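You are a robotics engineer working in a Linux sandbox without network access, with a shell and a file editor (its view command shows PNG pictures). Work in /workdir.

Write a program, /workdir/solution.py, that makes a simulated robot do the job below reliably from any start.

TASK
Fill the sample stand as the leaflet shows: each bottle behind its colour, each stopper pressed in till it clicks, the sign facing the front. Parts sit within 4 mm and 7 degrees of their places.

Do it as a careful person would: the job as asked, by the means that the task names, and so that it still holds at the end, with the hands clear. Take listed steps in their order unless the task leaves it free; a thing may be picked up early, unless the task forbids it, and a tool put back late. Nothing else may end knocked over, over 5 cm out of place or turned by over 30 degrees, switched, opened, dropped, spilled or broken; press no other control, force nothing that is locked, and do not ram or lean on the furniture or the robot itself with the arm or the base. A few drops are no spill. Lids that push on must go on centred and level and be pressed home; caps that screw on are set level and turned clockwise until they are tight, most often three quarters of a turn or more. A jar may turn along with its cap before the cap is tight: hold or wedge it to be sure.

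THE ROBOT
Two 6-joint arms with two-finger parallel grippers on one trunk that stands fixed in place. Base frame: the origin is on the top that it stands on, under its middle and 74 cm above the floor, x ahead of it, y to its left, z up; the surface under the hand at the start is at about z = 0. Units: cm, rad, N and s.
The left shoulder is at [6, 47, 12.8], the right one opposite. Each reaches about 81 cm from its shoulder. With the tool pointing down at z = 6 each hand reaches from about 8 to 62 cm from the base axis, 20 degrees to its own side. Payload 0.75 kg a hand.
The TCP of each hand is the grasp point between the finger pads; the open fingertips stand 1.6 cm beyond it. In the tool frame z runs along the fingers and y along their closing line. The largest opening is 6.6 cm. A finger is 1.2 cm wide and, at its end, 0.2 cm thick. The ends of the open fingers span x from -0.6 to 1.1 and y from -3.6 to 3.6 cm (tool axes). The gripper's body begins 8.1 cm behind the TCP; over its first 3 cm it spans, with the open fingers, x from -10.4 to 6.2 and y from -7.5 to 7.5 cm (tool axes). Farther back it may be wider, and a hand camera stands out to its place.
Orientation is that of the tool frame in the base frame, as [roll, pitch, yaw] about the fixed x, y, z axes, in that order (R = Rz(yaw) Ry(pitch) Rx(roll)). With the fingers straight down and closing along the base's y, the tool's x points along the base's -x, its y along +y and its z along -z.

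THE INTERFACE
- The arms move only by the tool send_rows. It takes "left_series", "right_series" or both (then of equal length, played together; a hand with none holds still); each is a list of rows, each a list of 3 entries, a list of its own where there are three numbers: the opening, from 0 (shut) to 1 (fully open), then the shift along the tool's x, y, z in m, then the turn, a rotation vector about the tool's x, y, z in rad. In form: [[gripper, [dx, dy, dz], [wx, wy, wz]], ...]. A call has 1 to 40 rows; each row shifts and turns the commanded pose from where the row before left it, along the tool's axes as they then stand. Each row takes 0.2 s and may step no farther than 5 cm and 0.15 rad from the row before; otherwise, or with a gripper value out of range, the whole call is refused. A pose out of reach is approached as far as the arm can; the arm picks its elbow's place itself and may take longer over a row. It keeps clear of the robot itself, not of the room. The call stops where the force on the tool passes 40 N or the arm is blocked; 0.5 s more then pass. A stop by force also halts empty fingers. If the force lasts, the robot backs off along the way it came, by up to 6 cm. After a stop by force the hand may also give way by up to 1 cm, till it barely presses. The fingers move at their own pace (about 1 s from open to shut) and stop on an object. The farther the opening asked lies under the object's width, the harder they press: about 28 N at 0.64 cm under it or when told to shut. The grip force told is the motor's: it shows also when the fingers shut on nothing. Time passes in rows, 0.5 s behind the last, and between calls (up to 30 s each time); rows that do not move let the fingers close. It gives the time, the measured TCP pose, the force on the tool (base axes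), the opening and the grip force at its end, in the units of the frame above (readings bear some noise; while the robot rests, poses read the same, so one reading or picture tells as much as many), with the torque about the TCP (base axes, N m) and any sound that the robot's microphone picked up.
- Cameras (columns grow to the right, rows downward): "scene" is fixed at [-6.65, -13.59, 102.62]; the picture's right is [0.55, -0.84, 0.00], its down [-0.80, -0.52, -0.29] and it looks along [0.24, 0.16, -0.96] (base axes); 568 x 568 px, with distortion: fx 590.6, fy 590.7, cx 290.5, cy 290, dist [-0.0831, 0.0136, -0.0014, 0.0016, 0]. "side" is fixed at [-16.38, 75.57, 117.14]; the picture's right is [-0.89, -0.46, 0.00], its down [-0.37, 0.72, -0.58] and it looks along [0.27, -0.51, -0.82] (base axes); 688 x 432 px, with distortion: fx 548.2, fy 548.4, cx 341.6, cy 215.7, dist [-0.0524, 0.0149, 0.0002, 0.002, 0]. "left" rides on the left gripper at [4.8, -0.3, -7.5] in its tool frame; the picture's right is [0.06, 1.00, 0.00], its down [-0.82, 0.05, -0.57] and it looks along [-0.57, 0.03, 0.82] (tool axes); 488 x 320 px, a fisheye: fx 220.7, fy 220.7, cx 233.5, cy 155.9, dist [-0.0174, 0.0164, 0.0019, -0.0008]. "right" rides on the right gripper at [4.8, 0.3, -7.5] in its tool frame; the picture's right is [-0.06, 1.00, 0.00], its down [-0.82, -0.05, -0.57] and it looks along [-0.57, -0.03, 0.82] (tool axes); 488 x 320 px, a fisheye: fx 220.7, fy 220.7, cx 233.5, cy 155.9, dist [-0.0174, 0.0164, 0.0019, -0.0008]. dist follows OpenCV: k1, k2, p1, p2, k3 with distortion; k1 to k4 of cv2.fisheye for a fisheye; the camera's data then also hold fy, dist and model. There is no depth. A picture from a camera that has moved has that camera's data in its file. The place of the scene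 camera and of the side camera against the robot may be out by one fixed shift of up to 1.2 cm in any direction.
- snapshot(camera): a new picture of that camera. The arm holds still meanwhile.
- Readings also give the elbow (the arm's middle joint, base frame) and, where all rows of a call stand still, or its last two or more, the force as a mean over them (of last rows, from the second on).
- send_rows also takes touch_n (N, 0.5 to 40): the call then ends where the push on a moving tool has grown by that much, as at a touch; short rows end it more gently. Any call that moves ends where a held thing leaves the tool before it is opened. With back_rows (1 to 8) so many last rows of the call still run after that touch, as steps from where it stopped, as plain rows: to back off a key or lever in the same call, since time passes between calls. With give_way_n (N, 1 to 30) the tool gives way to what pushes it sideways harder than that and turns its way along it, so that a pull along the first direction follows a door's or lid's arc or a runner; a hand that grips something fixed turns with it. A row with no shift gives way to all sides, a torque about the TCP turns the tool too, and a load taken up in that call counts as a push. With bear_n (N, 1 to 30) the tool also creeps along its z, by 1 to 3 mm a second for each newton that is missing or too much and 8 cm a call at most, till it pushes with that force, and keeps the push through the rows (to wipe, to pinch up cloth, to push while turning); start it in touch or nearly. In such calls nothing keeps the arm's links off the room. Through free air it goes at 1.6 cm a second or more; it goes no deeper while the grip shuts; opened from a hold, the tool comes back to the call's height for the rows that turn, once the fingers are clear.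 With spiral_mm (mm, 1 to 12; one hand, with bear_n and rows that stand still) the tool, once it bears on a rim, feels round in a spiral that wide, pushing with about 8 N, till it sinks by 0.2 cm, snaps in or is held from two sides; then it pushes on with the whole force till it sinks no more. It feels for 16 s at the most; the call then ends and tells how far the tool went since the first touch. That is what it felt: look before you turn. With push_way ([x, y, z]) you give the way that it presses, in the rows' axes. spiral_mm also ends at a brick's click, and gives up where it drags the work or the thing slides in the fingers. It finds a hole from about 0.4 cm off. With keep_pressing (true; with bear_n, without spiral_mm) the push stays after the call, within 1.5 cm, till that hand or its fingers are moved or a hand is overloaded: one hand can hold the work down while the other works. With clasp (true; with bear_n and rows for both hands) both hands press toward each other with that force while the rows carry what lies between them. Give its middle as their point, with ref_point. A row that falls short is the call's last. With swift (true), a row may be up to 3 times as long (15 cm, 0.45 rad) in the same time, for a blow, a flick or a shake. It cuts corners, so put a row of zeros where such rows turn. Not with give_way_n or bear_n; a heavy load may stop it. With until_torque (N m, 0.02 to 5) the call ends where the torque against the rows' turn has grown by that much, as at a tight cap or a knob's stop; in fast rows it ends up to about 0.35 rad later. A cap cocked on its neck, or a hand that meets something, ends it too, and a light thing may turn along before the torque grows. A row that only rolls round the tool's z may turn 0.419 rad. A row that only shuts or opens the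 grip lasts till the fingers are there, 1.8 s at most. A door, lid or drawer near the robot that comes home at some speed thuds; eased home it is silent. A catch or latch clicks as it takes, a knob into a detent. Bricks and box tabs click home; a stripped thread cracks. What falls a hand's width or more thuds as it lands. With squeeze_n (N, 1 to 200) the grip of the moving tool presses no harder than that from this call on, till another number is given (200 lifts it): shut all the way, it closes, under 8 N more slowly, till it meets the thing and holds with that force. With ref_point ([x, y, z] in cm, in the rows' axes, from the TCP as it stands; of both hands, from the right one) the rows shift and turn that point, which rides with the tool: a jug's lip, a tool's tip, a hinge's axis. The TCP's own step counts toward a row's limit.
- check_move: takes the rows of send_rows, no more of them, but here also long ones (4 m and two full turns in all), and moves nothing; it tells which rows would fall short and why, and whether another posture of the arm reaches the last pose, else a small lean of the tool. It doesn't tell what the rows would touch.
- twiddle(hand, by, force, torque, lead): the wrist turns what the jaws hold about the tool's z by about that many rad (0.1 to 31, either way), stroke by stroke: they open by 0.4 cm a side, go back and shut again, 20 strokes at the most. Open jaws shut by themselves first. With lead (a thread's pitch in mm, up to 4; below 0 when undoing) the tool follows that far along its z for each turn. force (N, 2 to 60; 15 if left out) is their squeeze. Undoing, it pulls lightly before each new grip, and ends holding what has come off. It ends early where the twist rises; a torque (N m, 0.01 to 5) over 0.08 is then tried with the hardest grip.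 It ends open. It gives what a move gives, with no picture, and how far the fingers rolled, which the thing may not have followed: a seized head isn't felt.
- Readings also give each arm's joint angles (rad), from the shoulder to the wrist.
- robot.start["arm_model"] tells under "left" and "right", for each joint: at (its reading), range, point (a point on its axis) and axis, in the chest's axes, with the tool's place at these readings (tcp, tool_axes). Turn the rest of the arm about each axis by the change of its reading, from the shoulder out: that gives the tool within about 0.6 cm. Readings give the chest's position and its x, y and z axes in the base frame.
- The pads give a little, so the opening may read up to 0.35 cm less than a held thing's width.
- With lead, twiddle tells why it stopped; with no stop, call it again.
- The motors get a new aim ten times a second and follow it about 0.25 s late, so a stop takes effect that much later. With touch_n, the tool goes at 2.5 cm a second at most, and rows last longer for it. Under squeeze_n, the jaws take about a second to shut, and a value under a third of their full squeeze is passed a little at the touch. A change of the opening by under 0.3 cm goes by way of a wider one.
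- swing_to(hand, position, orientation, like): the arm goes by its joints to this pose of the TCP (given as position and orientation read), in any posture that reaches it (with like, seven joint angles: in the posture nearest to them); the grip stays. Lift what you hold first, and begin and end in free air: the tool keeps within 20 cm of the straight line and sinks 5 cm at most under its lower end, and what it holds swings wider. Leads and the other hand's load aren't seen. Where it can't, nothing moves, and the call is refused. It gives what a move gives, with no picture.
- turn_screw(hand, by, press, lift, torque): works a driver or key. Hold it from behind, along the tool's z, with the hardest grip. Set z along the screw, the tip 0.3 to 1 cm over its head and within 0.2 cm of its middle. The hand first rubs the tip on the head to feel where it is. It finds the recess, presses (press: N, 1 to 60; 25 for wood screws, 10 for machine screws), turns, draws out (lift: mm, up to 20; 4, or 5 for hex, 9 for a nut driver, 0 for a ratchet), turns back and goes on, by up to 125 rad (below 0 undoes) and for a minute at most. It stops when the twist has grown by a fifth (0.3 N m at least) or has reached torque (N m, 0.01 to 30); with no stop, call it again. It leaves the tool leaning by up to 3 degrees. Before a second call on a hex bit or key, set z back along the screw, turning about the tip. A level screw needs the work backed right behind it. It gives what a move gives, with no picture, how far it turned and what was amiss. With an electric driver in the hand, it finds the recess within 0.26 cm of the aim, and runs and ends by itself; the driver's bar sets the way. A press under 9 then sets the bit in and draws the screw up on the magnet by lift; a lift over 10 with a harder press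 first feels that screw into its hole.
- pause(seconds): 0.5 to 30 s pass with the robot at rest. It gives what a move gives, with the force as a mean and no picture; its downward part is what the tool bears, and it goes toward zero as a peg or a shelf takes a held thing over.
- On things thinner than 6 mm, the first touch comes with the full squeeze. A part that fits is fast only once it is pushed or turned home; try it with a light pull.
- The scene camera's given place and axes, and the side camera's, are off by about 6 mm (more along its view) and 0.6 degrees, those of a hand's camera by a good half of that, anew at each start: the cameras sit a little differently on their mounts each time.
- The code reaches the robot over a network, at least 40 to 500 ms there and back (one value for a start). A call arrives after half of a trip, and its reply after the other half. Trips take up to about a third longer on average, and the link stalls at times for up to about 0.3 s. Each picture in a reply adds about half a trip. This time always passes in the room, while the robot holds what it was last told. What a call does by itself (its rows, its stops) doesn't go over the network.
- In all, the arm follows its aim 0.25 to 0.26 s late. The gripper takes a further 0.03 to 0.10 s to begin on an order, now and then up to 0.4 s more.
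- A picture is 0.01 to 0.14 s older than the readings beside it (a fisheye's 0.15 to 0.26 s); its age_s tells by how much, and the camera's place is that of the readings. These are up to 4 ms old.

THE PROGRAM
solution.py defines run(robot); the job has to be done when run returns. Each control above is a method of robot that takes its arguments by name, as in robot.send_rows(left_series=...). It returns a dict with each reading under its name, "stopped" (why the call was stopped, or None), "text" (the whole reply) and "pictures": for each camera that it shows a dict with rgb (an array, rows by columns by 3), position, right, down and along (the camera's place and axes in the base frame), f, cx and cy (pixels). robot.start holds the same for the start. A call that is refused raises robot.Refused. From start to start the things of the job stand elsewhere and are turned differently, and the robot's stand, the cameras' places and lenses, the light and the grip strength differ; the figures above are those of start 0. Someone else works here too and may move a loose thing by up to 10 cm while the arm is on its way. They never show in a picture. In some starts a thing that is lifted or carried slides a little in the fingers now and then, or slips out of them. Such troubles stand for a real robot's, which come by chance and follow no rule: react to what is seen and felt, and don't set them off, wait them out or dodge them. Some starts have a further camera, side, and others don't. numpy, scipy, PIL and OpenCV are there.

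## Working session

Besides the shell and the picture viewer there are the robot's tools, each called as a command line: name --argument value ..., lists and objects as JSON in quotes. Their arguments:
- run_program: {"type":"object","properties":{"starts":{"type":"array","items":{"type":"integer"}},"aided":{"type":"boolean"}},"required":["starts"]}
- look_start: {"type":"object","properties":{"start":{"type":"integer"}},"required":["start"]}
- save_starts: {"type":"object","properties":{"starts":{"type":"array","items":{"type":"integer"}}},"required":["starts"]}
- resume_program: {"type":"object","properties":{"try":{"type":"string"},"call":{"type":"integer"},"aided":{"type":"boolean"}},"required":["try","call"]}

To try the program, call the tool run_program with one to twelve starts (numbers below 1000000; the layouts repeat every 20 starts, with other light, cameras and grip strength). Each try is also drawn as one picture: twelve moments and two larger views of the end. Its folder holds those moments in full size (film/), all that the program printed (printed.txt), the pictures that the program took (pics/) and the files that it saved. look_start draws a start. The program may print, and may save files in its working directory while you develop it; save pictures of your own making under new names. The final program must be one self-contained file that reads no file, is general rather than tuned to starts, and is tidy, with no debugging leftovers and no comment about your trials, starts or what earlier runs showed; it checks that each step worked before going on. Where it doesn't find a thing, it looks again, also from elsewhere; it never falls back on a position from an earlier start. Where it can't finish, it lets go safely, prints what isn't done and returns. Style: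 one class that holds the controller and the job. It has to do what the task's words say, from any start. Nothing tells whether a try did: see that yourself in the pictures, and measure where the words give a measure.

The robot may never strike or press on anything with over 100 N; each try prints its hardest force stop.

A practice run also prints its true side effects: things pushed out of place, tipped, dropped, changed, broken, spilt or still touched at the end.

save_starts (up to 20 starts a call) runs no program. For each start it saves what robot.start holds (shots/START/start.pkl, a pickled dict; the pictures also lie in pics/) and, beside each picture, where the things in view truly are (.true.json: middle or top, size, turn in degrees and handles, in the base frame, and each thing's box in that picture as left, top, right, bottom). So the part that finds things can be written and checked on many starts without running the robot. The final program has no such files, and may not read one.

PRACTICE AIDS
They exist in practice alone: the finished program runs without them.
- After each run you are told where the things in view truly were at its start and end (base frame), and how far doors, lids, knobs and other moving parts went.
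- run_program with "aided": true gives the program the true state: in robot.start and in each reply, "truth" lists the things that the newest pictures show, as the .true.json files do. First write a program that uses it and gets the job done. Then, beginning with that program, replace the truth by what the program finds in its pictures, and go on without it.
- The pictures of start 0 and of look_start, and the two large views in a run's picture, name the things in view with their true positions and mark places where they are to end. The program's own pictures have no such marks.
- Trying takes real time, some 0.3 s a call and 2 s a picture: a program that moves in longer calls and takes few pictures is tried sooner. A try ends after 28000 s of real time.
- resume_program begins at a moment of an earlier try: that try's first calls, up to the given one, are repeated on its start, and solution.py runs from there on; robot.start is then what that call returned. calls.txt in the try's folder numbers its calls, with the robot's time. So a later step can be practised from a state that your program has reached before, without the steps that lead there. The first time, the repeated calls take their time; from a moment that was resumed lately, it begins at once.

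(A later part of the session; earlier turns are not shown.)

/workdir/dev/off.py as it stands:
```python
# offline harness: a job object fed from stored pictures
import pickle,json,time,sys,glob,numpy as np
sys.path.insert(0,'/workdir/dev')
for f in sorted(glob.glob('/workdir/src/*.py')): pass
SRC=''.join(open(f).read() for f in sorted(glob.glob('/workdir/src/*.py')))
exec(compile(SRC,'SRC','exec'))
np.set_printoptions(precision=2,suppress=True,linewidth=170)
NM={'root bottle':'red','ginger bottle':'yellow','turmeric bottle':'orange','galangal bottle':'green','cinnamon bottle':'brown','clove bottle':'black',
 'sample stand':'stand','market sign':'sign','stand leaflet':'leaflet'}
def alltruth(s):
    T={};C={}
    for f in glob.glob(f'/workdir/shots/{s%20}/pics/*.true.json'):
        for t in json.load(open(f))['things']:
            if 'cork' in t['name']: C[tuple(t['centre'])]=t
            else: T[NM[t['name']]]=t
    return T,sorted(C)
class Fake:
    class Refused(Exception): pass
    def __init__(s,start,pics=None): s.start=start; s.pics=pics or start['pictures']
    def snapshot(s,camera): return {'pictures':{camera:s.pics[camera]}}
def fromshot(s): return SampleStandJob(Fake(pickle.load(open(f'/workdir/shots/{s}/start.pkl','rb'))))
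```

```bash
cd /workdir && cat src/d_see.py
```

```text
# ------------------------------------------------------------------ the filter's make-up

# An arm's errors: joint offsets, shift of its base, sag of two joints, offsets that wander with the posture.
WANDER = np.array([0.002, 0.003, 0.003, 0.005, 0.005, 0.005])
ARM_SIGMA = np.r_[[0.008] * 3, [0.045] * 3, [0.8] * 3, 0.004, 0.004, WANDER]
EYE = {camera: camera + ' camera' for camera in ('scene', 'side') + HANDS}
SIZES = {**dict.fromkeys(HANDS, len(ARM_SIGMA)), **dict.fromkeys([*EYE.values(), *KIND], 6)}
STATES = sum(SIZES.values())
INDEX = {name: slice(end - SIZES[name], end) for name, end in zip(SIZES, np.cumsum(list(SIZES.values())))}
TABLE = (34, 0), (40, 70)       # middle and half size of the part that is searched
TABLE_TOP = square((30, 0), (30, 65), 2.5)
STEP = {'stand': 1.2, 'tray': 1.0, 'leaflet': 1.5, 'sign': 0.8, 'bottle': 0.6, 'stopper': 0.5}
RATING = {'stand': 0.3, 'tray': 0.45, 'leaflet': 0.4, 'sign': 0.15, 'bottle': 0.25, 'stopper': 0.3}
FAINT_RATING, LEAST_RESEMBLANCE = 0.2, {'bottle': 20, 'stopper': 41}


def sigma(level, height, tilt, yaw, pose=np.eye(4)):
    """The covariance of a pose, in its own frame."""
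    change = adjoint(frame(axes=pose[:3, :3].T))
    return change @ np.diag([level, level, height, tilt, tilt, yaw]) ** 2 @ change.T


class SampleStandJob:
    """Sees the things, moves the arms and does the job."""

    def __init__(self, robot):
        self.robot, self.reply = robot, robot.start
        self.arm = {hand: np.zeros(len(ARM_SIGMA)) for hand in HANDS}
        self.spread = np.zeros((STATES, STATES))
        self.parent, self.local, self.gain, self.shoulder = {}, {}, {}, {}
        for hand in HANDS:
            self.spread[INDEX[hand], INDEX[hand]] = np.diag(ARM_SIGMA ** 2)
            self.shoulder[hand] = np.add(self.reply['chest position'], self.reply['arm_model'][hand]['point'][1])
        for camera, picture in self.reply['pictures'].items():
            if camera in HANDS:
                mount = inv(self.reading(camera)) @ camera_pose(picture)
                self.place(EYE[camera], camera, mount, sigma(0.3, 0.3, 0.004, 0.004))
            else:
                self.place(EYE[camera], None, camera_pose(picture), sigma(1.0, 1.4, 0.012, 0.012))
        self.opening = dict.fromkeys(HANDS, FULL_OPENING)
        self.calibrated, self.done, self.clicked = set(), set(), False
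        self.shunned, self.decoys, self.missed = [], [], []     # tool poses, places and parts that came to nothing

    # -------------------------------------------------------------- where things are

    def reading(self, hand):
        axes = Rotation.from_euler('xyz', self.reply[hand + '_orientation']).as_matrix()
        return frame(self.reply[hand + '_position'], axes)

    def joints(self, hand):
        return np.delete(self.reply[hand + '_joint angles'], 2)

    def width(self, hand):
        return self.reply[hand + '_width']

    def accept(self, reply):
        """Take new readings; the farther the joints have gone, the more their offsets have wandered."""
        before = {hand: self.joints(hand) for hand in HANDS}
        self.reply = reply
        self.clicked = self.clicked or 'snap' in reply.get('heard', '')
        for hand in HANDS:
            kept = np.exp(-norm(self.joints(hand) - before[hand]) / 0.8)
            part = slice(INDEX[hand].stop - 6, INDEX[hand].stop)
            self.arm[hand][-6:] *= kept
            self.spread[part] *= kept
            self.spread[:, part] *= kept
            self.spread[part, part] += (1 - kept ** 2) * np.diag(WANDER ** 2)

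    @staticmethod
    def joint_error(q, arm):
        forearm = np.sin(q[1] + q[2])
        return arm[:6] + arm[11:] + (0, arm[9] * (np.sin(q[1] + 0.2) + forearm), arm[10] * forearm, 0, 0, 0)

    def true_tool(self, hand, arm):
        """The pose of the tool, if the arm has these errors."""
        q = self.joints(hand)
        change = forward(hand, q + self.joint_error(q, arm))[0] @ inv(forward(hand, q)[0])
        return frame(self.shoulder[hand] + arm[6:9]) @ change @ frame(-self.shoulder[hand]) @ self.reading(hand)

    def joints_for(self, hand, pose):
        q = backward(hand, frame(-self.shoulder[hand] - self.arm[hand][6:9]) @ pose)
        return q - self.joint_error(q, self.arm[hand])

    def reading_for(self, hand, pose):
        return frame(self.shoulder[hand]) @ forward(hand, self.joints_for(hand, pose))[0]

    def where(self, name):
        """The pose of a hand's tool, a camera or a thing; each rides on its parent, None being the room."""
        if name is None:
            return np.eye(4)
        if name in HANDS:
            return self.true_tool(name, self.arm[name])
        return self.where(self.parent[name]) @ self.local[name]

    def slope(self, name):
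        """How that pose changes, in its own frame, with the filter's state."""
        slope = np.zeros((6, STATES))
        if name in HANDS:
            back, nudges = inv(self.where(name)), 1e-4 * np.eye(len(ARM_SIGMA))
            changes = [untwist(back @ self.true_tool(name, self.arm[name] + nudge)) for nudge in nudges]
            slope[:, INDEX[name]] = 1e4 * np.transpose(changes)
        elif name is not None:
            slope = adjoint(inv(self.local[name])) @ self.slope(self.parent[name])
            slope[:, INDEX[name]] += np.eye(6)
        return slope

    def relation(self, base, name):
        """The pose of one thing in the frame of another, and its slope."""
        pose = inv(self.where(base)) @ self.where(name)
        return pose, self.slope(name) - adjoint(inv(pose)) @ self.slope(base)

    def place(self, name, parent, pose, spread):
        """Know a thing anew."""
        self.parent[name], self.local[name] = parent, pose
        self.spread[INDEX[name]] = self.spread[:, INDEX[name]] = 0
        self.loosen(name, spread)

    def loosen(self, name, spread):
        self.spread[INDEX[name], INDEX[name]] += spread

    def attach(self, name, parent):
        """Let a thing ride on another from now on."""
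        change = np.eye(STATES)
        self.local[name], change[INDEX[name]] = self.relation(parent, name)
        self.parent[name] = parent
        self.spread = change @ self.spread @ change.T

    def forget(self, name):
        for child in [child for child, parent in self.parent.items() if parent == name]:
            self.forget(child)
        self.parent.pop(name, None)
        self.local.pop(name, None)

    def middle(self, name):
        return apply(self.where(name), MIDDLE[KIND[name]] * Z)

    def load(self, hand):
        """The part that the hand holds, or None."""
        return next((name for name in PARTS if self.parent.get(name) == hand), None)

    def rides(self, name, *bases):
        """Whether a thing is one of the bases or rides on one."""
        return name in bases or name in KIND and self.rides(self.parent[name], *bases)

    def solids_of(self, names):
        return [solid for name in names if name in self.local for solid in moved(self.where(name), SOLIDS[KIND[name]])]

    def solids(self, *left_out):
        """The solids of all things that are known, but for the named ones and what rides on them."""
        return self.solids_of(name for name in KIND
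                              if name in self.local and not self.rides(name, *filter(None, left_out)))

    def limb(self, hand, pose=None):
        """The solids of an arm as it stands, or with its tool at the pose."""
        q = self.joints(hand) if pose is None else self.joints_for(hand, pose)
        pose = self.where(hand) if pose is None else pose
        shoulder = self.shoulder[hand] + self.arm[hand][6:9]
        elbow, wrist = shoulder + forward(hand, q)[1:]
        return moved(pose, GRIPPER + fingers(self.width(hand))) + [
            rod(shoulder, elbow, 4), rod(elbow, wrist, 3.5), rod(wrist, apply(pose, -14 * Z), 3.5)]

    def body(self, base=ARM_BASE):
        return TRUNK + [solid for hand in HANDS for solid in moved(flat(*self.shoulder[hand][:2]), base)]

    # -------------------------------------------------------------- seeing

    def look(self, camera):
        """A new picture, balanced, with a mask of the part that is free of the hand's own fingers."""
        view = dict(self.robot.snapshot(camera=camera)['pictures'][camera], camera=camera, likeness={})
        view['pose'] = self.where(EYE[camera])
        view['lens'] = np.zeros(view['rgb'].shape[:2], np.uint8)
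        view['lens'][2:-2, 2:-2] = 255
        view['free'] = view['lens'].copy()
        if camera in HANDS:
            mask_hand(view, self.local[EYE[camera]], self.width(camera))
        gain = table_gain(view, TABLE_TOP[~blocked(view['pose'][:3, 3], TABLE_TOP, self.screens(view, None))])
        if gain is not None:
            self.gain[camera] = gain
        view['image'] = cv2.GaussianBlur((view['rgb'] * self.gain.get(camera, 1.0)).astype(np.float32), (0, 0), 0.7)
        view['burnt'] = cv2.blur(view['rgb'], (3, 3)) > 245
        return view

    def screens(self, view, name):
        """The solids that may hide a thing in the picture, but for those that ride on it."""
        arms = [solid for hand in HANDS if hand != view['camera'] for solid in self.limb(hand)]
        return self.solids(name) + arms + self.body()

    def search(self, view, name, centre, reach, attitudes, barred=()):
        """The rating and the pose at which the picture best shows a thing, within reach of the centre."""
        kind, eye, screens = KIND[name], view['pose'][:3, 3], self.screens(view, name)
        step = min(STEP[kind], np.min(reach) / 4)
        poses = scatter(square(centre, reach, step), attitudes)
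        core = cells(view, poses, [CORE[kind]])
        poses = poses[((view['free'][core] > 0) & (likeness(view, 'table')[core] < 0.6))[:, 0]]
        if len(poses):
            core = apply(poses, [CORE[kind]])[:, 0]
            poses = poses[~blocked(eye, core, screens) & (distance(core, self.solids(name) + list(barred)) > 0.2)]
        if not len(poses):
            return 0.0, None
        for share in (0.5, 0.25, 0.12, 0):
            ratings = rate(view, MARKS[name], facing(poses, eye) if kind in ROUND else poses)
            best = poses[np.argsort(-ratings)[:20]]
            poses = jostle(best, share * step, share * np.array([0] if len(attitudes) == 1 else [-0.1, 0, 0.1]))
        return ratings.max(), best[0]

    def play(self, name):
        """The covariance of the ways in which a thing may have been moved without notice."""
        parent = self.parent[name]
        if parent in HANDS:
            change = adjoint(inv(self.local[name]) @ frame(PAD))
            return change @ np.diag([0.4, 0.03, 0.5, 0.006, 0.1, 0.006]) ** 2 @ change.T
        if parent == 'stand' or parent in BOTTLES:
            return sigma(0.2, 0.6, 0.04, 0.01)
        return sigma(0.8, 0.02, 0.002, 0.06, self.where(name))

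    def outline(self, view, name):
        """A function that gives the edges of a thing which nothing hides from the eye."""
        screens = self.screens(view, name)
        riders = self.solids_of(other for other in self.local if other != name and self.rides(other, name))
        riders = moved(inv(self.where(name)), riders)

        def visible(eye):
            model = OUTLINES[name](eye)
            return model[~blocked(eye, model[:, :3], moved(inv(view['guess']), screens) + riders)]
        return visible

    def in_sight(self, view, name):
        """Whether enough of a thing's edges should show in the picture for it to be fitted."""
        view['guess'] = self.where(name)
        seen = inv(view['pose']) @ view['guess']
        points = self.outline(view, name)(inv(seen)[:3, 3])[:, :3]
        shown = np.sum(view['free'][cells(view, view['guess'][None], points)] > 0)
        return shown > LEAST_EDGES[KIND[name]] / LEAST_SHARE[KIND[name]] and norm(seen[:3, 3]) < 45

    def expect(self, view, name):
        """The pose at which a thing should show in the camera's frame, its slope and its covariance."""
        seen, slope = self.relation(EYE[view['camera']], name)
        return seen, slope, slope @ self.spread @ slope.T + picture_noise(name, seen)

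    def learn(self, view, name, outline, fitted):
        """Update the filter from the edges of a thing that were found at the fitted pose."""
        while True:
            seen, slope, spread = self.expect(view, name)
            _, _, fitted, left = fit_edges(view, seen, spread, outline, (2, 2), fitted)
            gain = self.spread @ slope.T @ inv(spread)
            news = untwist(inv(seen) @ fitted)
            change = gain @ news
            for hand in HANDS:
                self.arm[hand] += change[INDEX[hand]]
            for other in self.local:
                self.local[other] = self.local[other] @ twist(change[INDEX[other]])
            if max(abs(change[INDEX[hand]][:6]).max() for hand in HANDS) < 0.02:
                break
        self.spread = self.spread - gain @ (spread - left) @ gain.T
        self.spread = (self.spread + self.spread.T) / 2
        view['pose'] = self.where(EYE[view['camera']])

    def observe(self, view, name, guesses, least_share):
        """Fit a thing's edges from each guess of its pose, the likeliest first, and learn from the best fit."""
        seen, _, spread = self.expect(view, name)
        play, outline, fits = self.play(name), self.outline(view, name), []
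        for guess in guesses:
            view['guess'], start = guess, inv(view['pose']) @ guess
            widest = np.clip(0.6 * view['f'] / norm(apply(start, CORE[KIND[name]])), 4, 12)
            fits.append(fit_edges(view, start, spread + play, outline, np.geomspace(widest, 2, 6), start))
        favour = 1.8 if self.parent[name] in HANDS else 1.0
        good, share, fitted, left = max(fits, key=lambda fit: fit[0] * fit[1] * (favour if fit is fits[0] else 1))
        view['guess'], news = view['pose'] @ fitted, untwist(inv(seen) @ fitted)
        surprise = news @ np.linalg.solve(spread + left, news) > 25
        if good < LEAST_EDGES[KIND[name]] * (1.5 if surprise else 1) or share < least_share:
            return False
        if surprise:
            self.loosen(name, play * max(1, news @ np.linalg.solve(spread + play, news)))
        self.learn(view, name, outline, fitted)
        return True

    def observe_fingers(self, view):
        """Learn from the fingers' edges how the camera sits on the hand."""
        hand, bare = view['camera'], dict(view, free=view['lens'])
        model = finger_outline(self.width(hand))
        seen, _, spread = self.expect(view, hand)
        good, share, fitted, _ = fit_edges(bare, seen, spread, lambda eye: model, (24, 24, 16, 12, 8, 5, 3, 2), seen)
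        if good < 50 or share < 0.6:
            return False
        self.learn(bare, hand, lambda eye: model, fitted)
        return True

    def track(self, view, name, reach=0.0):
        """Observe a thing where it should be or, as it may have been moved, within reach of there."""
        pose, kind, parent = self.where(name), KIND[name], self.parent[name]
        guesses = [pose]
        if (name, parent) == ('sign', 'stand'):
            guesses += [self.seat(name) @ frame(axes=turn(lean * X)) for lean in SIGN_LEANS]
        if parent in HANDS:
            guesses += [self.where(parent) @ slide @ self.local[name] for slide in SLIDES]
        elif reach:
            turns = [0] if kind in ROUND and tilt_of(pose) < 0.3 else np.arange(-1, 1.01, 0.1) * min(0.2 * reach, 1)
            attitudes = [frame(pose[2, 3] * Z, turn(angle * Z) @ pose[:3, :3]) for angle in turns]
            rating, found = self.search(view, name, pose[:3, 3], reach, attitudes)
            guesses += [found] if rating > RATING[kind] else []
        return self.observe(view, name, guesses, LEAST_SHARE[kind])

    def follow_tray(self, view):
        """Correct the pose of the tray, which is known by its colours alone, if the picture shows a better one."""
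        pose = self.where('tray')
        attitudes = [flat(0, 0, yaw_of(pose) - np.pi / 2) @ rest for rest in RESTS['tray']]
        rating, found = self.search(view, 'tray', pose[:3, 3], 12, attitudes)
        if rating > max(RATING['tray'], rate(view, MARKS['tray'], pose[None])[0] + 0.15):
            self.place('tray', None, found, sigma(0.5, 0.02, 0.002, 0.04))

    def candidates(self, view, name, area, attitudes, least):
        """The few poses in an area at which the picture may show a thing, the best first."""
        barred = list(self.decoys)
        for _ in range(3):
            rating, pose = self.search(view, name, *area, attitudes, barred)
            if rating <= least:
                return
            yield pose
            barred.append(post(3, -4, 4, frame(apply(pose, CORE[KIND[name]]))))

    def discover(self, view, names):
        """Search the whole picture for things that stand on the table, the surest first."""
        for name in sorted(names, key=lambda name: -self.search(view, name, *TABLE, RESTS[KIND[name]])[0]):
            for pose in self.candidates(view, name, TABLE, RESTS[KIND[name]], RATING[KIND[name]]):
                pose = faced(view, pose) if name == 'sign' else pose
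                self.place(name, None, pose, sigma(1.0, 0.02, 0.002, 0.05))
                if name not in OUTLINES or self.observe(view, name, [pose], SURE_SHARE):
                    break
                self.forget(name)

    def suspects(self, view, name):
        """Points at which a picture seems to show a lost round part: on the table, the tray or the stand."""
        kind, found = KIND[name], []
        for base, (_, height) in {None: ('table', 0), **SUPPORTS}.items():
            known = self.solids_of(other for other in KIND if other != base)
            rest = dict(view, free=view['free'] * ~covered(view, known))
            attitudes = [raised(pose, height) for pose in FALLEN[kind][:2] + FALLEN[kind][2:26:2]]
            area = (self.where(base)[:2, 3], 17) if base else TABLE
            found += [apply(pose, MIDDLE[kind] * Z)
                      for pose in self.candidates(rest, name, area, attitudes, FAINT_RATING)]
        return found

    def resting(self, views, name, centre):
        """The resemblance and the pose at which the pictures best show a round part that has fallen near the centre."""
        middle, places = MIDDLE[KIND[name]] * Z, square(centre, 4.5, 0.45)
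        others = self.solids_of(other for other in KIND if other not in SUPPORTS) + self.body()
        for base, (_, height) in SUPPORTS.items():
            places[distance(places + Z, self.solids_of([base])) < 0.3, 2] = height
        coloured = {colour: self.solids_of([base]) for base, (colour, _) in SUPPORTS.items()}
        coloured.update({colour: moved(self.where('stand'), solids) for colour, solids in PATCHES.items()})
        for view in views:
            grounds = {colour: covered(view, solids) for colour, solids in coloured.items()}
            view['evidence'] = evidence(view, list({colour for *_, colour in SECTIONS[name]}), {'table': 1, **grounds},
                                        (view['free'] > 0) & ~covered(view, others))
        fits = {}
        for attitude in FALLEN[KIND[name]]:
            poses = scatter(places, [attitude])
            for step in (0.3, 0.15, 0):
                scores = resemblance(views, name, poses) * (distance(apply(poses, [middle])[:, 0], others) > 0.6)
                pose = poses[scores.argmax()]
                heights = (-1, 0, 1) if pose[2, 3] > attitude[2, 3] + 0.1 else (0,)
                poses = scatter(step * grid((-1, 0, 1), (-1, 0, 1), heights), [pose])
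            fits.setdefault(round(tilt_of(pose), 1), []).append((scores.max(), pose))
        rivals = [max(alike, key=lambda fit: fit[0]) for alike in fits.values()]
        return max(rivals, key=lambda fit: fit[0] + 0.35 * self.support(views, name, fit[1]))

    def support(self, views, name, pose):
        """How many edges in the pictures speak for a pose of a lost part; an upright one has a head start."""
        self.place(name, None, pose, sigma(0.15, 0.1, 0.05, 0.08, pose))
        count = 18 * (tilt_of(pose) < 0.3)
        for view in views:
            view['guess'], (seen, _, spread) = pose, self.expect(view, name)
            count += fit_edges(view, seen, spread, self.outline(view, name), (3, 2, 2), seen)[0]
        self.forget(name)
        return count
```

```bash
cd /workdir && cat src/g_job.py
```

```text
    # -------------------------------------------------------------- looking for things

    def overviews(self):
        """Pictures of the table, from one place after the other."""
        for camera in [camera for camera in ('scene', 'side') if EYE[camera] in self.local]:
            for hand in HANDS:
                self.park(hand)
            yield self.look(camera)
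        for hand in [hand for hand in HANDS if not self.load(hand)]:
            if 'stand' in self.local:
                self.calibrate(hand)
            for point in LOOKOUTS * (1, SIDE[hand], 1):
                self.park(OTHER[hand])
                if self.visit(hand, point, [self.bearing(hand, point)], 36):
                    yield self.look(hand)

    def find(self, *names):
        """Look from more and more places till all the things are found standing on the table."""
        stand_missing = 'stand' in names
        for view in self.overviews():
            for kind in STEP:
                self.discover(view, [name for name in names if KIND[name] == kind and name not in self.local])
                if kind == 'stand' and 'stand' in self.local and self.track(view, 'stand', 12):
                    stand_missing = False
                if kind == 'sign' and view['camera'] in self.calibrated:
                    for name in self.glance(view, BOTTLES):
                        self.identify(view, name)
            missing = [name for name in names if name not in self.local or name == 'stand' and stand_missing]
            if not missing:
                return
        raise RuntimeError('not found: ' + ', '.join(missing))

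    def seek(self, name):
        """Look for a lost bottle or stopper, and examine each place at which it may have come to rest."""
        for view in self.overviews():
            self.track(view, 'stand', 12)
            self.follow_tray(view)
            for point in self.suspects(view, name):
                if distance(point[None], self.decoys)[0] > 0 and self.examine(name, point):
                    return
        self.decoys = []
        self.missed.append(name)
        raise RuntimeError(f'not found: {name}')

    def examine(self, name, point):
        """Work out from three sides how a round part lies near the point; False if it isn't there."""
        self.forget(name)
        hand = min(HANDS, key=lambda hand: norm(point - self.shoulder[hand]))
        self.park(OTHER[hand])
        self.opening[hand] = FULL_OPENING
        views = [self.look(hand) for aside in (-1.2, 0, 1.2)
                 if self.visit(hand, point, [self.bearing(hand, point) + aside], 23, 0.6)]
        score, pose = self.resting(views, name, point) if views else (0, None)
        if score > LEAST_RESEMBLANCE[KIND[name]]:
            self.place(name, None, pose, sigma(0.2, 0.1, 0.02, 0.08, pose))
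            if self.track(views[-1], name):
                return True
            open_side = circle(12)[distance(self.middle(name) + 3 * ring(12), self.solids(name), 30).argmax()]
            for yaw in (open_side + np.pi, self.bearing(hand, point)):
                self.visit(hand, self.middle(name), [yaw], 20)
                if self.track(self.look(hand), name):
                    return True
            self.forget(name)
        self.decoys.append(post(3, -5, 5, frame(point)))
        return False

    def survey(self):
        self.find(*[name for name in ('stand', 'leaflet', 'tray', 'sign') + BOTTLES if name not in self.local])
        self.place('holder', 'sign', frame(-self.where('sign')[2, 3] * Z), sigma(0.1, 0.1, 0.01, 0.01))
        for name, seat in zip(STOPPERS, TRAY_SEATS):
            self.place(name, 'tray', frame(seat), sigma(0.1, 0.04, 0.01, 0.01))
        for hand in HANDS[::-1]:
            self.calibrate(hand)

    def calibrate(self, hand):
        """Learn the errors of an arm and its camera by looking at the stand from all round."""
        if hand in self.calibrated:
            return
        self.park(OTHER[hand])
        fingers_seen, stand_seen = self.observe_fingers(self.look(hand)), 0
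        for aside, reach, slant in CALIBRATION_VIEWS:
            point = apply(self.where('stand'), STAND_TOP * Z)
            self.visit(hand, point, [self.bearing(hand, point) + aside], reach, slant)
            view = self.look(hand)
            fingers_seen += self.observe_fingers(view)
            stand_seen += self.track(view, 'stand', 2 if stand_seen else 8) or self.track(view, 'stand', 14)
            if fingers_seen and stand_seen >= 4:
                self.calibrated.add(hand)
                return
        raise RuntimeError(f'the {hand} camera could not be calibrated')

    def glance(self, view, names):
        """Follow those of the loose parts that should be in sight; yields the ones that are seen."""
        for name in names:
            if self.parent.get(name, 'lost') is None and self.in_sight(view, name):
                if self.track(view, name, 2) or self.track(view, name, 12):
                    yield name

    def inspect(self, hand, name):
        """Look at a part that is to be taken, and at those that stand round it."""
        view = self.look(hand)
        if self.parent[name] == 'tray':
            self.follow_tray(view)
        if not (self.track(view, name, 2) or self.parent[name] != 'tray' and self.track(view, name, 12)):
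            return None
        list(self.glance(view, [other for other in BOTTLES + ('sign',) if other != name]))
        return view

    def identify(self, view, name):
        """Whether a bottle's label has the colour that it was taken for; if not, the two bottles change names."""
        pose = facing(self.where(name)[None], view['pose'][:3, 3])
        colour = max(BOTTLES, key=lambda colour: rate(view, MARKS[colour][:2], pose)[0])
        if colour == name or self.parent.get(colour):
            return True
        self.forget(name)
        for new, place in ((name, self.local.get(colour)), (colour, pose[0])):
            if place is not None:
                self.place(new, None, place, sigma(0.5, 0.02, 0.002, 0.01, place))
        return False

    def check_face(self, view):
        """Make sure that the sign's print is on the side that is taken for its front."""
        pose = self.where('sign')
        if not np.allclose(faced(view, pose), pose):
            self.place('sign', None, faced(view, pose), sigma(0.3, 0.02, 0.002, 0.02))
            self.track(view, 'sign')

    # -------------------------------------------------------------- taking parts

    def approach(self, hand, name, yaw):
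        """A close picture of a part, from one side after the other; a part that isn't there is forgotten."""
        self.park(OTHER[hand])
        self.opening[hand] = FULL_OPENING
        for aside, reach in ((0, 20), (0.9, 26), (-0.9, 32)):
            point = apply(self.where(name), CORE[KIND[name]])
            self.visit(hand, point, yaw + aside + np.array([0.8, -0.8] if name == 'sign' else [0]), reach)
            view = self.inspect(hand, name)
            if view:
                return view
        self.forget(name)
        raise RuntimeError(f'{name} is no longer where it was')

    def fetch(self, name):
        if name not in self.local:
            return self.find(name) if name == 'sign' else self.seek(name)
        hand, pose = self.choose_grip(name)
        if hand is None:
            return self.dislodge(name)
        view = self.approach(hand, name, yaw_of(pose))
        if self.seated(name):
            return self.done.add(name)
        if name in BOTTLES and not self.identify(view, name):
            return
        if name == 'sign':
            self.check_face(view)
        chosen, pose = self.choose_grip(name)
        if chosen == hand:
            self.grasp(hand, name, pose)
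            self.lift(hand, DEPTH[KIND[name]] + 3)

    def dislodge(self, name):
        """Push or drag a part into the open, if it can't be gripped properly where it lies."""
        if name == 'sign' or not self.examine(name, self.middle(name)):
            self.forget(name)
            raise RuntimeError(f'{name} is not within reach')
        if self.choose_grip(name)[0]:
            return
        hand, start, opening, shift = self.choose_shove(name)
        self.park(OTHER[hand])
        self.opening[hand] = opening
        self.align(hand, lambda: raised(start, 4), PAD[None], 0.2, lambda: None)
        if self.lower(hand, start[2, 3], 4) > 0.7:
            raise RuntimeError(f'the fingers met something beside {name}')
        self.grip(hand, 0)
        self.slide(hand, shift, 0.5, touch_n=10)
        self.grip(hand, opening)
        self.lift(hand, 6)
        self.examine(name, self.middle(name) + 0.9 * shift)

    def grasp(self, hand, name, pose):
        """Come down on a part with the tool at the pose and shut the fingers.

        A fallen stopper, which shows poorly in shadow and comes to no harm, is tried for even if it isn't made out."""
        kind, grip = KIND[name], inv(self.where(name)) @ pose
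        fallen = kind == 'stopper' and tilt_of(self.where(name)) > 0.3

        def check():
            view = self.look(hand)
            if not (self.track(view, name, 0 if name == 'sign' else 1.5) or fallen) and self.in_sight(view, name):
                raise RuntimeError(f'{name} is not under the fingers')

        self.opening[hand] = OPENING[kind]
        self.align(hand, lambda: raised(self.where(name) @ grip, PICK_RISE[kind]), PAD[None], 0.18, check)
        if self.lower(hand, (self.where(name) @ grip)[2, 3], 6) > 0.7:
            raise RuntimeError(f'the fingers met something over {name}')
        held = inv(self.where(hand)) @ self.where(name)
        self.grip(hand, 0)
        if not self.holds(hand, name):
            raise RuntimeError(f'{name} was not gripped')
        if self.parent[name] == 'tray':
            self.loosen('tray', sigma(0.2, 0, 0, 0.015))
        if name == 'sign' and self.parent.get('holder') == 'sign':
            self.attach('holder', None)
        self.place(name, hand, centred(held, kind), np.zeros((6, 6)))
        self.loosen(name, 0.1 * self.play(name) + sigma(0.02, 0.02, 0.003, 0.003))

    # -------------------------------------------------------------- bringing them to their places

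    def deliver(self, hand, name):
        """Seat the part in the hand, or pass it on where that is easier."""
        self.park(OTHER[hand])
        held = self.local[name]
        cost, pose = self.placing(hand, name, held)
        if cost > PASSING_COST and cost >= self.detour(hand, name)(held):
            return self.hand_over(hand) if name == 'sign' else self.set_down(hand, name)
        seat = self.seat(name)
        self.travel(hand, raised(pose, CLEAR_HEIGHT - seat[2, 3]))
        if name == 'sign':
            self.send_observer(hand, pose, seat)
        if not (self.watch(hand, name)[1] or self.track(self.look('scene'), 'stand', 12)):
            return self.find('stand')
        slid = untwist(inv(held) @ self.local[name])
        if norm(self.seat(name)[:3, 3] - seat[:3, 3]) < 1.5 and norm(slid[3:5]) < 0.15:
            self.insert(hand, name, pose)

    def send_observer(self, hand, pose, sign):
        """Bring the free hand to where it sees the face of the sign, held by the other with the tool at the pose."""
        other, point = OTHER[hand], apply(sign, 6 * Z)
        avoid = self.limb(hand) + self.limb(hand, pose) + moved(sign, SOLIDS['sign'])
        self.opening[other] = FULL_OPENING
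        self.visit(other, point, yaw_of(sign) + np.array([0.5, -0.5]) * np.pi, 35, 1.0, avoid)

    def watch(self, hand, name):
        """Look at a part and its seat, at the sign also from the other hand; returns whether each showed."""
        base, seat_seen = SEATS[name][0], False
        for camera in (OTHER[hand], hand) if name == 'sign' else (hand,):
            view = self.look(camera)
            seat_seen |= self.track(view, 'stand') or self.in_sight(view, 'stand') and self.track(view, 'stand', 12)
            seat_seen |= base != 'stand' and self.track(view, base)
            part_seen = self.track(view, name)
        return part_seen, seat_seen

    def insert(self, hand, name, pose):
        """Bring a part over its seat, lower it in, let go and check it."""
        kind, (base, seat) = KIND[name], SEATS[name]
        spin = flat(0, 0, yaw_of(inv(self.seat(name)) @ pose @ self.local[name]) if kind in ROUND else 0)

        def check():
            if not self.watch(hand, name)[1]:
                raise RuntimeError(f'the seat of {name} cannot be made out')

        for aside in (0, 0, -0.2, 0.2) if kind == 'sign' else (0, 0, 0):
            def goal(height=DEPTH[kind] + 1):
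                return raised(self.seat(name) @ frame(aside * Y) @ spin @ inv(self.local[name]), height)

            self.align(hand, goal, apply(self.local[name], FEET[kind]), 0.1, check)
            if self.press(hand, name, goal(0)):
                break
            self.lift(hand, goal()[2, 3] + 1 - self.where(hand)[2, 3])
            self.loosen(name, 0.1 * self.play(name))
            check()
        else:
            raise RuntimeError(f'{name} does not go in')
        self.release(hand, name, base, seat @ spin, OPENING[kind])
        if self.watch(hand, name)[0] and self.seated(name):
            self.done.add(name)

    def press(self, hand, name, home):
        """Lower a part into its seat, a round one feeling for it if need be; True if the tool got home."""
        def arrived():
            miss = self.where(hand)[:3, 3] - home[:3, 3]
            return self.clicked if name in STOPPERS else miss[2] < 0.6 and norm(miss) < 1.2

        self.lower(hand, home[2, 3], 4, 0.4)
        for options in ({'bear_n': 8}, {'bear_n': 10, 'spiral_mm': 4}):
            if name != 'sign' and not arrived():
                self.send(hand, [], hold=8, push_way=(-self.where(hand)[2, :3]).tolist(), **options)
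        self.loosen('stand', sigma(0.1, 0, 0, 0.005))
        return arrived()

    def release(self, hand, name, parent, pose, opening):
        """Let go little by little, so that the part comes to rest between the fingers."""
        self.place(name, parent, pose, sigma(0.1 if parent else 0.3, 0.03, 0.03 if name == 'sign' else 0.005, 0.005))
        for gap in self.width(hand) + np.array([0.35, 0.7]):
            self.grip(hand, gap, hold=10 if name == 'sign' else 2)
        self.grip(hand, opening)
        self.lift(hand, PICK_RISE[KIND[name]] + 2)

    def set_down(self, hand, name):
        """Put a part on a free spot of the table; it is examined if it may roll or has given trouble."""
        held = self.local[name]
        _, pose = self.setting(hand, name, held)
        if pose is None and name != 'sign':
            _, pose = self.free_spot(hand, name, held, [grounded((tool(Z, 0) @ held)[:3, :3], SOLIDS[KIND[name]])])
        if pose is None:
            raise RuntimeError(f'there is no free spot for {name}')
        spot = pose @ held
        self.travel(hand, raised(pose, 5))
        self.track(self.look(hand), name)
        pose = spot @ inv(self.local[name])
        self.settle(hand, raised(pose, 1.5), self.local[name][:3, 3], 0.4)
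        if self.lower(hand, pose[2, 3], 3, 0.5) > 0.7:
            raise RuntimeError(f'something is under {name}')
        self.release(hand, name, None, frame((*self.where(name)[:2, 3], spot[2, 3]), spot[:3, :3]), FULL_OPENING)
        if tilt_of(spot) > 0.3 or self.shunned:
            self.examine(name, self.middle(name))

    def hand_over(self, hand):
        """Pass the sign to the other hand in the air."""
        other = OTHER[hand]
        _, meeting, grip = self.handover(hand, self.local['sign'], self.offers(other))
        if meeting is None:
            raise RuntimeError('the sign cannot be passed on')
        pose = meeting @ inv(self.local['sign'])
        self.travel(hand, raised(pose, SETTLE_RISE))
        self.settle(hand, pose, PAD, 0.5)
        self.send_observer(hand, pose, meeting)
        self.track(self.look(other), 'sign')
        self.grasp(other, 'sign', self.where('sign') @ grip)
        self.grip(hand, OPENING['sign'])
        self.lift(hand, PICK_RISE['sign'] + 2)
        self.park(hand)
        self.check_load(other)

    # -------------------------------------------------------------- the job

    def seated(self, name):
        base, seat = SEATS[name]
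        if self.parent.get(name) != base:
            return False
        miss, middle = inv(seat) @ self.local[name], MIDDLE[KIND[name]] * Z
        return norm(apply(miss, middle) - middle) < 0.33 and tilt_of(miss) < 0.1

    def recover(self):
        """After a trouble, give up what has slipped out and get the hands clear of the things."""
        for hand in HANDS:
            name = self.load(hand)
            if name and not self.holds(hand, name):
                at_seat = norm(self.where(name)[:3, 3] - self.seat(name)[:3, 3]) < DEPTH[KIND[name]] + 1.5
                self.forget(name)
                if at_seat:
                    self.place(name, *SEATS[name], sigma(0.1, 0.5, 0.03, 0.01))
            if not self.load(hand):
                self.grip(hand, max(self.opening[hand], min(self.width(hand) + 2, FULL_OPENING)))
            if self.where(hand)[2, 3] < 20:
                self.lift(hand, 6)

    def complete(self, name):
        """Work on a part, step by step and again after each trouble, till it is seated."""
        self.shunned, self.decoys, troubled = [], [], False
        for _ in range(24):
            if name in self.done or len(self.shunned) > 12 or self.missed.count(name) > 1:
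                break
            if troubled:
                troubled = not self.attempt(self.recover)
                if not troubled and len(self.shunned) > 3 and name != 'sign' and self.parent.get(name, 'lost') is None:
                    troubled = not self.attempt(self.examine, name, self.middle(name))
            elif self.parent.get(name) in HANDS:
                troubled = not self.attempt(self.deliver, self.parent[name], name)
            else:
                troubled = not self.attempt(self.fetch, name)
        for hand in 3 * HANDS:
            if self.load(hand) and not self.attempt(self.set_down, hand, self.load(hand)):
                self.attempt(self.recover)

    def attempt(self, step, *arguments):
        """Do a step; if it fails, say why and remember how the hands stood."""
        try:
            step(*arguments)
            return True
        except (RuntimeError, self.robot.Refused) as trouble:
            self.shunned += [self.where(hand) for hand in HANDS]
            self.note(trouble)
            return False

    def note(self, trouble):
        print('trouble:', trouble)

    def run(self):
        if self.attempt(self.survey) or self.attempt(self.recover) and self.attempt(self.survey):
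            for name in 2 * BOTTLES + 2 * STOPPERS + 2 * ('sign', *STOPPERS):
                if SEATS[name][0] in self.done | {'stand'} and not any(map(self.load, HANDS)):
                    self.complete(name)
        for hand in HANDS:
            self.attempt(self.park, hand)
        missing = [name for name in PARTS if name not in self.done]
        print('not done: ' + ', '.join(missing) if missing else 'the stand is filled')


def run(robot):
    SampleStandJob(robot).run()
```

```bash
cd /workdir && python dev/q2.py scene 611; python dev/q2.py side 611; ls runs/038_start611/pics | head -80; cat runs/038_start611/calls.txt | head -80
```

```text
611 st69/320,92 le78 tr81 si62/54,57 re10- ye18- or11- gr42/77,81 br35/91,76[WRONG 20,0] bl48/26,37- 13s
611 st64/306,94 le44[WRONG 19,53] tr88 si9/49,46- re63/76,67 ye24- or17/31,35- gr22- br24- bl75/90,72 18s
000_left.json
000_left.png
000_right.json
000_right.png
000_scene.json
000_scene.png
000_side.json
000_side.png
005_scene.json
005_scene.png
006_side.json
006_side.png
008_left.json
008_left.png
011_left.json
011_left.png
013_left.json
013_left.png
016_left.json
016_left.png
018_left.json
018_left.png
021_left.json
021_left.png
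023_left.json
023_left.png
026_left.json
026_left.png
029_left.json
029_left.png
032_left.json
032_left.png
035_right.json
035_right.png
038_right.json
038_right.png
040_right.json
040_right.png
043_right.json
043_right.png
045_right.json
045_right.png
048_right.json
048_right.png
050_right.json
050_right.png
053_right.json
053_right.png
055_right.json
055_right.png
058_right.json
058_right.png
064_scene.json
064_scene.png
065_side.json
065_side.png
068_left.json
068_left.png
072_left.json
072_left.png
075_left.json
075_left.png
079_left.json
079_left.png
082_left.json
082_left.png
089_right.json
089_right.png
092_right.json
092_right.png
095_right.json
095_right.png
099_right.json
099_right.png
103_right.json
103_right.png
1 6.8 s send_rows
2 13.1 s send_rows
3 13.3 s snapshot
4 28.6 s snapshot
5 29.9 s snapshot
6 37.1 s send_rows
7 37.2 s snapshot
8 40.8 s send_rows
9 41.0 s snapshot
10 45.5 s send_rows
11 45.6 s snapshot
12 49.7 s send_rows
13 49.8 s snapshot
14 55.3 s send_rows
15 55.4 s snapshot
16 58.9 s send_rows
17 59.0 s snapshot
18 63.1 s send_rows
19 63.3 s snapshot
20 68.8 s send_rows
21 69.0 s snapshot
22 77.0 s send_rows
23 77.1 s snapshot
24 84.8 s send_rows
25 85.0 s snapshot
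26 93.0 s send_rows
27 93.2 s snapshot
28 96.3 s send_rows
29 96.5 s snapshot
30 100.2 s send_rows
31 100.4 s snapshot
32 103.9 s send_rows
33 104.1 s snapshot
34 109.9 s send_rows
35 110.0 s snapshot
36 113.3 s send_rows
37 113.5 s snapshot
38 117.2 s send_rows
39 117.4 s snapshot
40 122.9 s send_rows
41 123.0 s snapshot
42 131.8 s send_rows
43 132.0 s snapshot
44 133.5 s send_rows
45 134.6 s send_rows
46 134.8 s check_move
47 143.2 s send_rows
48 143.4 s snapshot
49 144.3 s snapshot
50 145.3 s check_move
51 148.6 s send_rows
52 148.8 s snapshot
53 149.6 s check_move
54 152.5 s send_rows
55 152.6 s snapshot
56 153.7 s check_move
57 157.1 s send_rows
58 157.2 s snapshot
59 158.3 s check_move
60 163.0 s send_rows
61 163.2 s snapshot
62 164.0 s check_move
63 171.2 s send_rows
64 171.3 s snapshot
65 172.0 s check_move
66 179.1 s send_rows
67 179.3 s check_move
68 182.5 s send_rows
69 182.7 s snapshot
70 183.3 s check_move
71 186.1 s send_rows
72 186.3 s snapshot
73 187.0 s check_move
74 190.3 s send_rows
75 190.5 s snapshot
76 191.5 s check_move
77 196.1 s send_rows
78 196.3 s snapshot
79 196.7 s check_move
80 205.4 s send_rows
```

View /workdir/runs/038_start611/pics/005_scene.png

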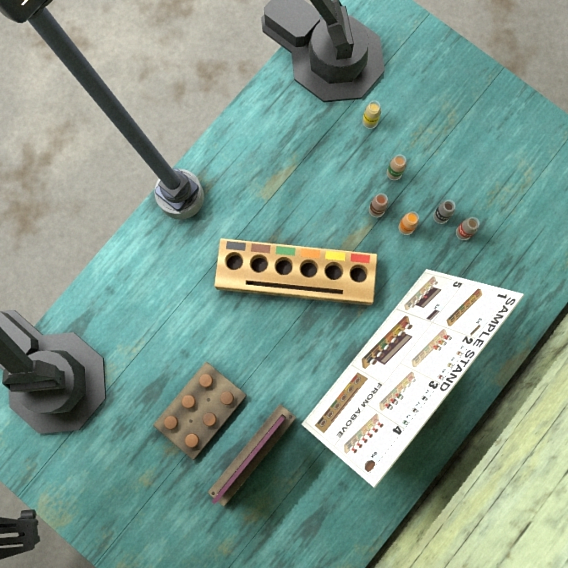

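View /workdir/runs/038_start611/pics/006_side.png

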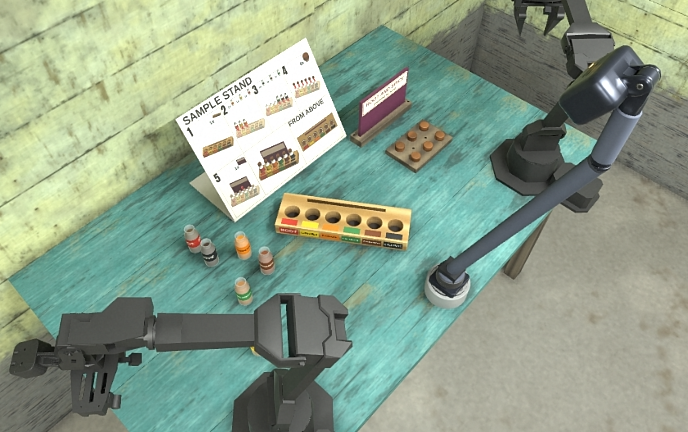

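```bash
cd /workdir && cat runs/038_start611/pics/005_scene.json; echo; cat runs/038_start611/pics/021_left.json; echo; ls runs/038_start611; python -c "
exec(open('/workdir/dev/off.py').read())
T,C=alltruth(611)
for k,v in T.items(): print(k,v['centre'],v.get('yaw'))
print(C)
"; cat src/b_cam.py
```

```text
{"position": [46.66, -18.83, 140.93], "right": [0.7776, 0.6287, 0.0], "down": [0.6213, -0.7684, -0.1534], "along": [-0.0964, 0.1193, -0.9882], "f": 678.0, "cx": 290.5, "cy": 290.0, "fy": 678.2, "dist": [-0.0831, 0.0136, -0.0014, 0.0016, 0], "model": "radial", "age_s": 0.128}
{"position": [21.96, 46.53, 31.19], "right": [0.0353, 0.9982, 0.0483], "down": [0.7435, -0.0586, 0.6661], "along": [0.6678, 0.0125, -0.7443], "f": 220.7, "cx": 233.5, "cy": 155.9, "fy": 220.7, "dist": [-0.0174, 0.0164, 0.0019, -0.0008], "model": "fisheye", "age_s": 0.181}
calls.txt
film
film.png
pics
printed.txt
solution.py
stand [30.1, 2.7, 2.0] -147.0
red [52.4, 32.6, 4.1] -4.0
yellow [21.1, 39.8, 4.1] 14.0
orange [42.1, 25.7, 4.1] 66.0
green [32.5, 33.7, 4.1] 57.0
brown [34.7, 24.7, 4.1] -130.0
black [46.4, 32.4, 4.1] 23.0
sign [47.0, -32.0, 7.7] -90.0
leaflet [60.5, 0.0, 13.3] -90.0
[(30.2, -37.5, 2.0), (30.2, -32.0, 2.0), (30.2, -26.5, 2.0), (35.8, -37.5, 2.0), (35.8, -32.0, 2.0), (35.8, -26.5, 2.0)]
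# ------------------------------------------------------------------ pictures

# Colours as they look once the picture is balanced on the table top.
RGB = {name: np.array(colour, float) for name, colour in {
    'table': (75, 125, 112), 'wood': (165, 142, 82), 'dark': (40, 36, 28), 'paper': (166, 180, 159),
    'purple': (66, 42, 52), 'tray': (100, 97, 73), 'cork': (125, 96, 60), 'plug': (165, 155, 120),
    'glass': (135, 165, 155),
    'red patch': (190, 78, 60), 'yellow patch': (217, 212, 60), 'orange patch': (215, 142, 50),
    'green patch': (74, 138, 81), 'brown patch': (118, 84, 58), 'black patch': (62, 69, 64),
    'red label': (125, 57, 46), 'yellow label': (132, 128, 28), 'orange label': (148, 90, 23),
    'green label': (51, 96, 53), 'brown label': (79, 57, 38), 'black label': (46, 53, 49),
    'red spice': (104, 107, 89), 'yellow spice': (148, 148, 95), 'orange spice': (170, 139, 87),
    'green spice': (134, 121, 91), 'brown spice': (122, 108, 91), 'black spice': (90, 97, 87)}.items()}


def camera_pose(picture):
    axes = np.c_[picture['right'], picture['down'], picture['along']]
    return frame(picture['position'], Rotation.from_matrix(axes).as_matrix())


def project(view, points):
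    """Pixels of points that are given in the camera's frame."""
    a, b, depth = np.moveaxis(points, -1, 0)
    k = view['dist']
    if view['model'] == 'fisheye':
        radius = np.hypot(a, b) + 1e-9
        angle = np.arctan2(radius, depth)
        t = np.minimum(angle, 1.5) ** 2
        scale = angle * (1 + t * (k[0] + t * (k[1] + t * (k[2] + t * k[3])))) / radius
        x, y = a * scale, b * scale
    else:
        a, b = a / np.maximum(depth, 1e-3), b / np.maximum(depth, 1e-3)
        t = np.minimum(a * a + b * b, 1.5)
        scale = 1 + t * (k[0] + t * (k[1] + t * k[4]))
        x = a * scale + 2 * k[2] * a * b + k[3] * (t + 2 * a * a)
        y = b * scale + k[2] * (t + 2 * b * b) + 2 * k[3] * a * b
    return np.stack([view['f'] * x + view['cx'], view['fy'] * y + view['cy']], -1)


def cells(view, poses, points):
    """Row and column indices of the points, placed by each pose; those outside fall on the border."""
    where = project(view, apply(inv(view['pose']) @ poses, points))
    where = np.clip(where + 0.5, 0, np.subtract(view['free'].shape[::-1], 1)).astype(int)
    return where[..., 1], where[..., 0]


def sample(image, where):
    """Bilinear samples of an image at a rows x columns x 2 array of pixels."""
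    where = where.astype(np.float32)
    return cv2.remap(image, where[..., 0], where[..., 1], cv2.INTER_LINEAR)


def table_gain(view, points):
    """The gain per channel that gives the table top, which most of the points show, its usual colour, or None."""
    rgb, where = cv2.blur(view['rgb'], (5, 5)).astype(float), cells(view, np.eye(4)[None], points)
    shown = rgb[where][view['free'][where] > 0]
    if len(shown) < 40:
        return None
    red, green, blue = np.moveaxis(rgb * RGB['table'] / (np.median(shown, axis=0) + 1), -1, 0)
    teal = (green > 1.25 * red) & (blue > 1.12 * red) & (blue > 0.68 * green) & (green > 45)
    return RGB['table'] / np.median(rgb[teal], axis=0) if teal.mean() > 0.02 else None


def tint(rgb):
    """Two numbers for the hue and one, of little weight, for the brightness."""
    log = np.log(np.asarray(rgb, np.float32) + 12)
    return np.stack([log[..., 0] - log[..., 1] + 0.06, log[..., 2] - log[..., 1] + 0.1, 0.2 * log.mean(-1)], -1)


def likeness(view, colour):
    """From 0 to 1, how much each pixel looks like the named colour; a burnt-out channel may be brighter."""
    if colour not in view['likeness']:
        image, burnt, wanted = view['image'], view['burnt'], tint(RGB[colour])
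        light = np.sum(image * ~burnt, -1) / (~burnt @ RGB[colour] + 1)
        shown = tint(np.maximum(image, burnt * light[..., None] * RGB[colour]))
        tolerance = 0.11 + 0.3 * norm(wanted[:2])
        view['likeness'][colour] = np.exp(-np.sum((shown - wanted) ** 2, -1) / tolerance ** 2)
    return view['likeness'][colour]


def rate(view, marks, poses):
    """How well the picture shows coloured marks at each pose: near 1 if all match, below 0 if none.

    marks lists (points, colour, weight); a negative weight asks for any other colour."""
    total = np.zeros(len(poses))
    for points, colour, weight in marks:
        evidence = (likeness(view, colour) - 0.35) * (view['free'] > 0)
        total += weight * evidence[cells(view, poses, points)].mean(1)
    return total / sum(0.65 * weight if weight > 0 else -0.35 * weight for _, _, weight in marks)


def covered(view, solids):
    """A mask of the pixels in which the solids show."""
    mask = np.zeros_like(view['free'])
    for solid in solids:
        points = apply(inv(view['pose']), skin([solid]))
        if points[:, 2].max() > 1:
            cv2.fillConvexPoly(mask, cv2.convexHull(np.int32(project(view, points[points[:, 2] > 1]) + 0.5)), 1)
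    return cv2.dilate(mask, np.ones((5, 5))) > 0


def evidence(view, colours, grounds, free):
    """For each of a thing's colours, an image that is 1 where it shows, 0 at its other colours and -1 on the ground.

    grounds gives, for each colour of the ground, the mask in which it is to be expected."""
    tints = tint(view['image'])
    weights = np.array([mask * np.exp(-np.sum((tints - tint(RGB[colour])) ** 2, -1) / 0.04) + 1e-20
                        for colour, mask in {**dict.fromkeys(colours, 1), **grounds}.items()])
    shares = weights[:len(colours)] / weights.sum(0)
    return dict(zip(colours, (shares + shares.sum(0) - 1) * free))


def facing(poses, eye):
    """The poses, turned about their z until their x faces the eye."""
    x, y, _ = np.einsum('ni,nij->jn', eye - poses[:, :3, 3], poses[:, :3, :3])
    spin = np.tile(np.eye(4), (len(poses), 1, 1))
    spin[:, :3, :3] = Rotation.from_rotvec(np.outer(np.arctan2(y, x), Z)).as_matrix()
    return poses @ spin


def scatter(places, attitudes):
    """Every attitude (a pose) shifted to every place."""
    poses = np.repeat(np.array(attitudes)[None], len(places), 0)
    poses[:, :, :3, 3] += places[:, None]
    return poses.reshape(-1, 4, 4)


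def square(centre, reach, step):
    """Places on the table round a centre; the reach may differ along x and y."""
    counts = np.round(np.broadcast_to(reach, 2) / step)
    return grid(*[middle + step * np.arange(-count, count + 1) for middle, count in zip(centre, counts)], [0])


def jostle(poses, step, angles):
    """The poses, each shifted a step every level way and turned on the spot by each angle."""
    turned = np.repeat(poses[None], len(angles), 0)
    turned[:, :, :3, :3] = np.array([turn(angle * Z) for angle in angles])[:, None] @ poses[:, :3, :3]
    return scatter(step * square((0, 0), 1, 1), turned.reshape(-1, 4, 4))


def edges(points, along, outward, step, purity=0.6, weight=1.0):
    """Rows of place, direction, outward direction, outward step of colour, purity and weight.

    The purity is how closely the step in the picture has to match."""
    points = np.asarray(points, float)
    parts = [np.broadcast_to(part, points.shape) for part in (points, along, outward, unit(np.array(step, float)))]
    return np.c_[np.hstack(parts), np.full(len(points), purity), np.full(len(points), weight)]


def seek_edges(view, seen, model, width):
    """For each edge point in sight, the matching colour step within width pixels, if any."""
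    place = project(view, apply(seen, model[:, :3]))
    along = project(view, apply(seen, model[:, :3] + 0.01 * model[:, 3:6])) - place
    outward = project(view, apply(seen, model[:, :3] + 0.01 * model[:, 6:9])) - place
    normal = unit(np.c_[along[:, 1], -along[:, 0]])
    normal *= np.where(np.sum(normal * outward, 1) < 0, -1, 1)[:, None]
    steps = np.arange(-width - 1, width + 1.01, 0.5)
    track = place[:, None] + steps[None, :, None] * normal[:, None]
    free = sample(view['free'], track) > 250
    profile = sample(view['image'], track)
    slope = profile[:, 2:] - profile[:, :-2]
    match = np.einsum('nsc,nc->ns', slope, model[:, 9:12])
    match = np.where(match > model[:, 12:13] * norm(slope, axis=2), match, 0.3 * match)
    peak = (match[:, 1:-1] >= match[:, 2:]) & (match[:, 1:-1] > match[:, :-2]) & free[:, :-4] & free[:, 4:]
    rank = peak * np.sqrt(np.maximum(match[:, 1:-1], 0)) * np.exp(-0.5 * (steps[2:-2] / width) ** 2)
    rows, k = np.arange(len(model)), rank.argmax(1)
    a, b, c = match[rows, k], match[rows, k + 1], match[rows, k + 2]
    offset = steps[k + 2] + 0.25 * (a - c) / np.minimum(a - 2 * b + c, -1e-6)
    visible = free[:, len(steps) // 2]
    return visible, visible & peak[rows, k] & (b > 2), place + offset[:, None] * normal, normal


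def fit_edges(view, seen, spread, outline, widths, start):
    """Fit a thing's pose in the camera's frame, which is expected with a covariance in its own frame.

    outline(eye) gives the edges that show from the eye; they are sought round the pose start.
    Returns how many edge points fit, their share of those in sight, the pose and its covariance."""
    prior, x = inv(spread), untwist(inv(seen) @ start)
    for width in widths:
        pose = seen @ twist(x)
        model = outline(inv(pose)[:3, 3])
        if len(model) < 8:
            return 0, 0.0, seen, spread
        visible, found, target, normal = seek_edges(view, pose, model, width)
        if found.sum() < 8:
            return 0, 0.0, seen, spread
        points, target, normal = model[found, :3], target[found], normal[found]
        for _ in range(3):
            local = apply(seen @ twist(x), points)
            place = project(view, local)
            miss = np.sum((place - target) * normal, 1)
            slope = np.stack([np.sum((project(view, local + 1e-3 * d) - place) * normal, 1)
                              for d in seen[:3, :3].T], 1) * 1e3
            jacobian = np.c_[slope, np.cross(points @ turn(x[3:]).T, slope)]
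            weight = model[found, 13] / (1 + (miss / (0.22 * width)) ** 2) / (0.25 * width ** 2)
            information = jacobian.T @ (jacobian * weight[:, None]) + prior
            x = x - np.linalg.solve(information, jacobian.T @ (weight * miss) + prior @ x)
    good = int(np.sum(abs(miss) < np.maximum(1, 0.05 * norm(slope, axis=1))))
    return good, good / visible.sum(), seen @ twist(x), inv(information)
```

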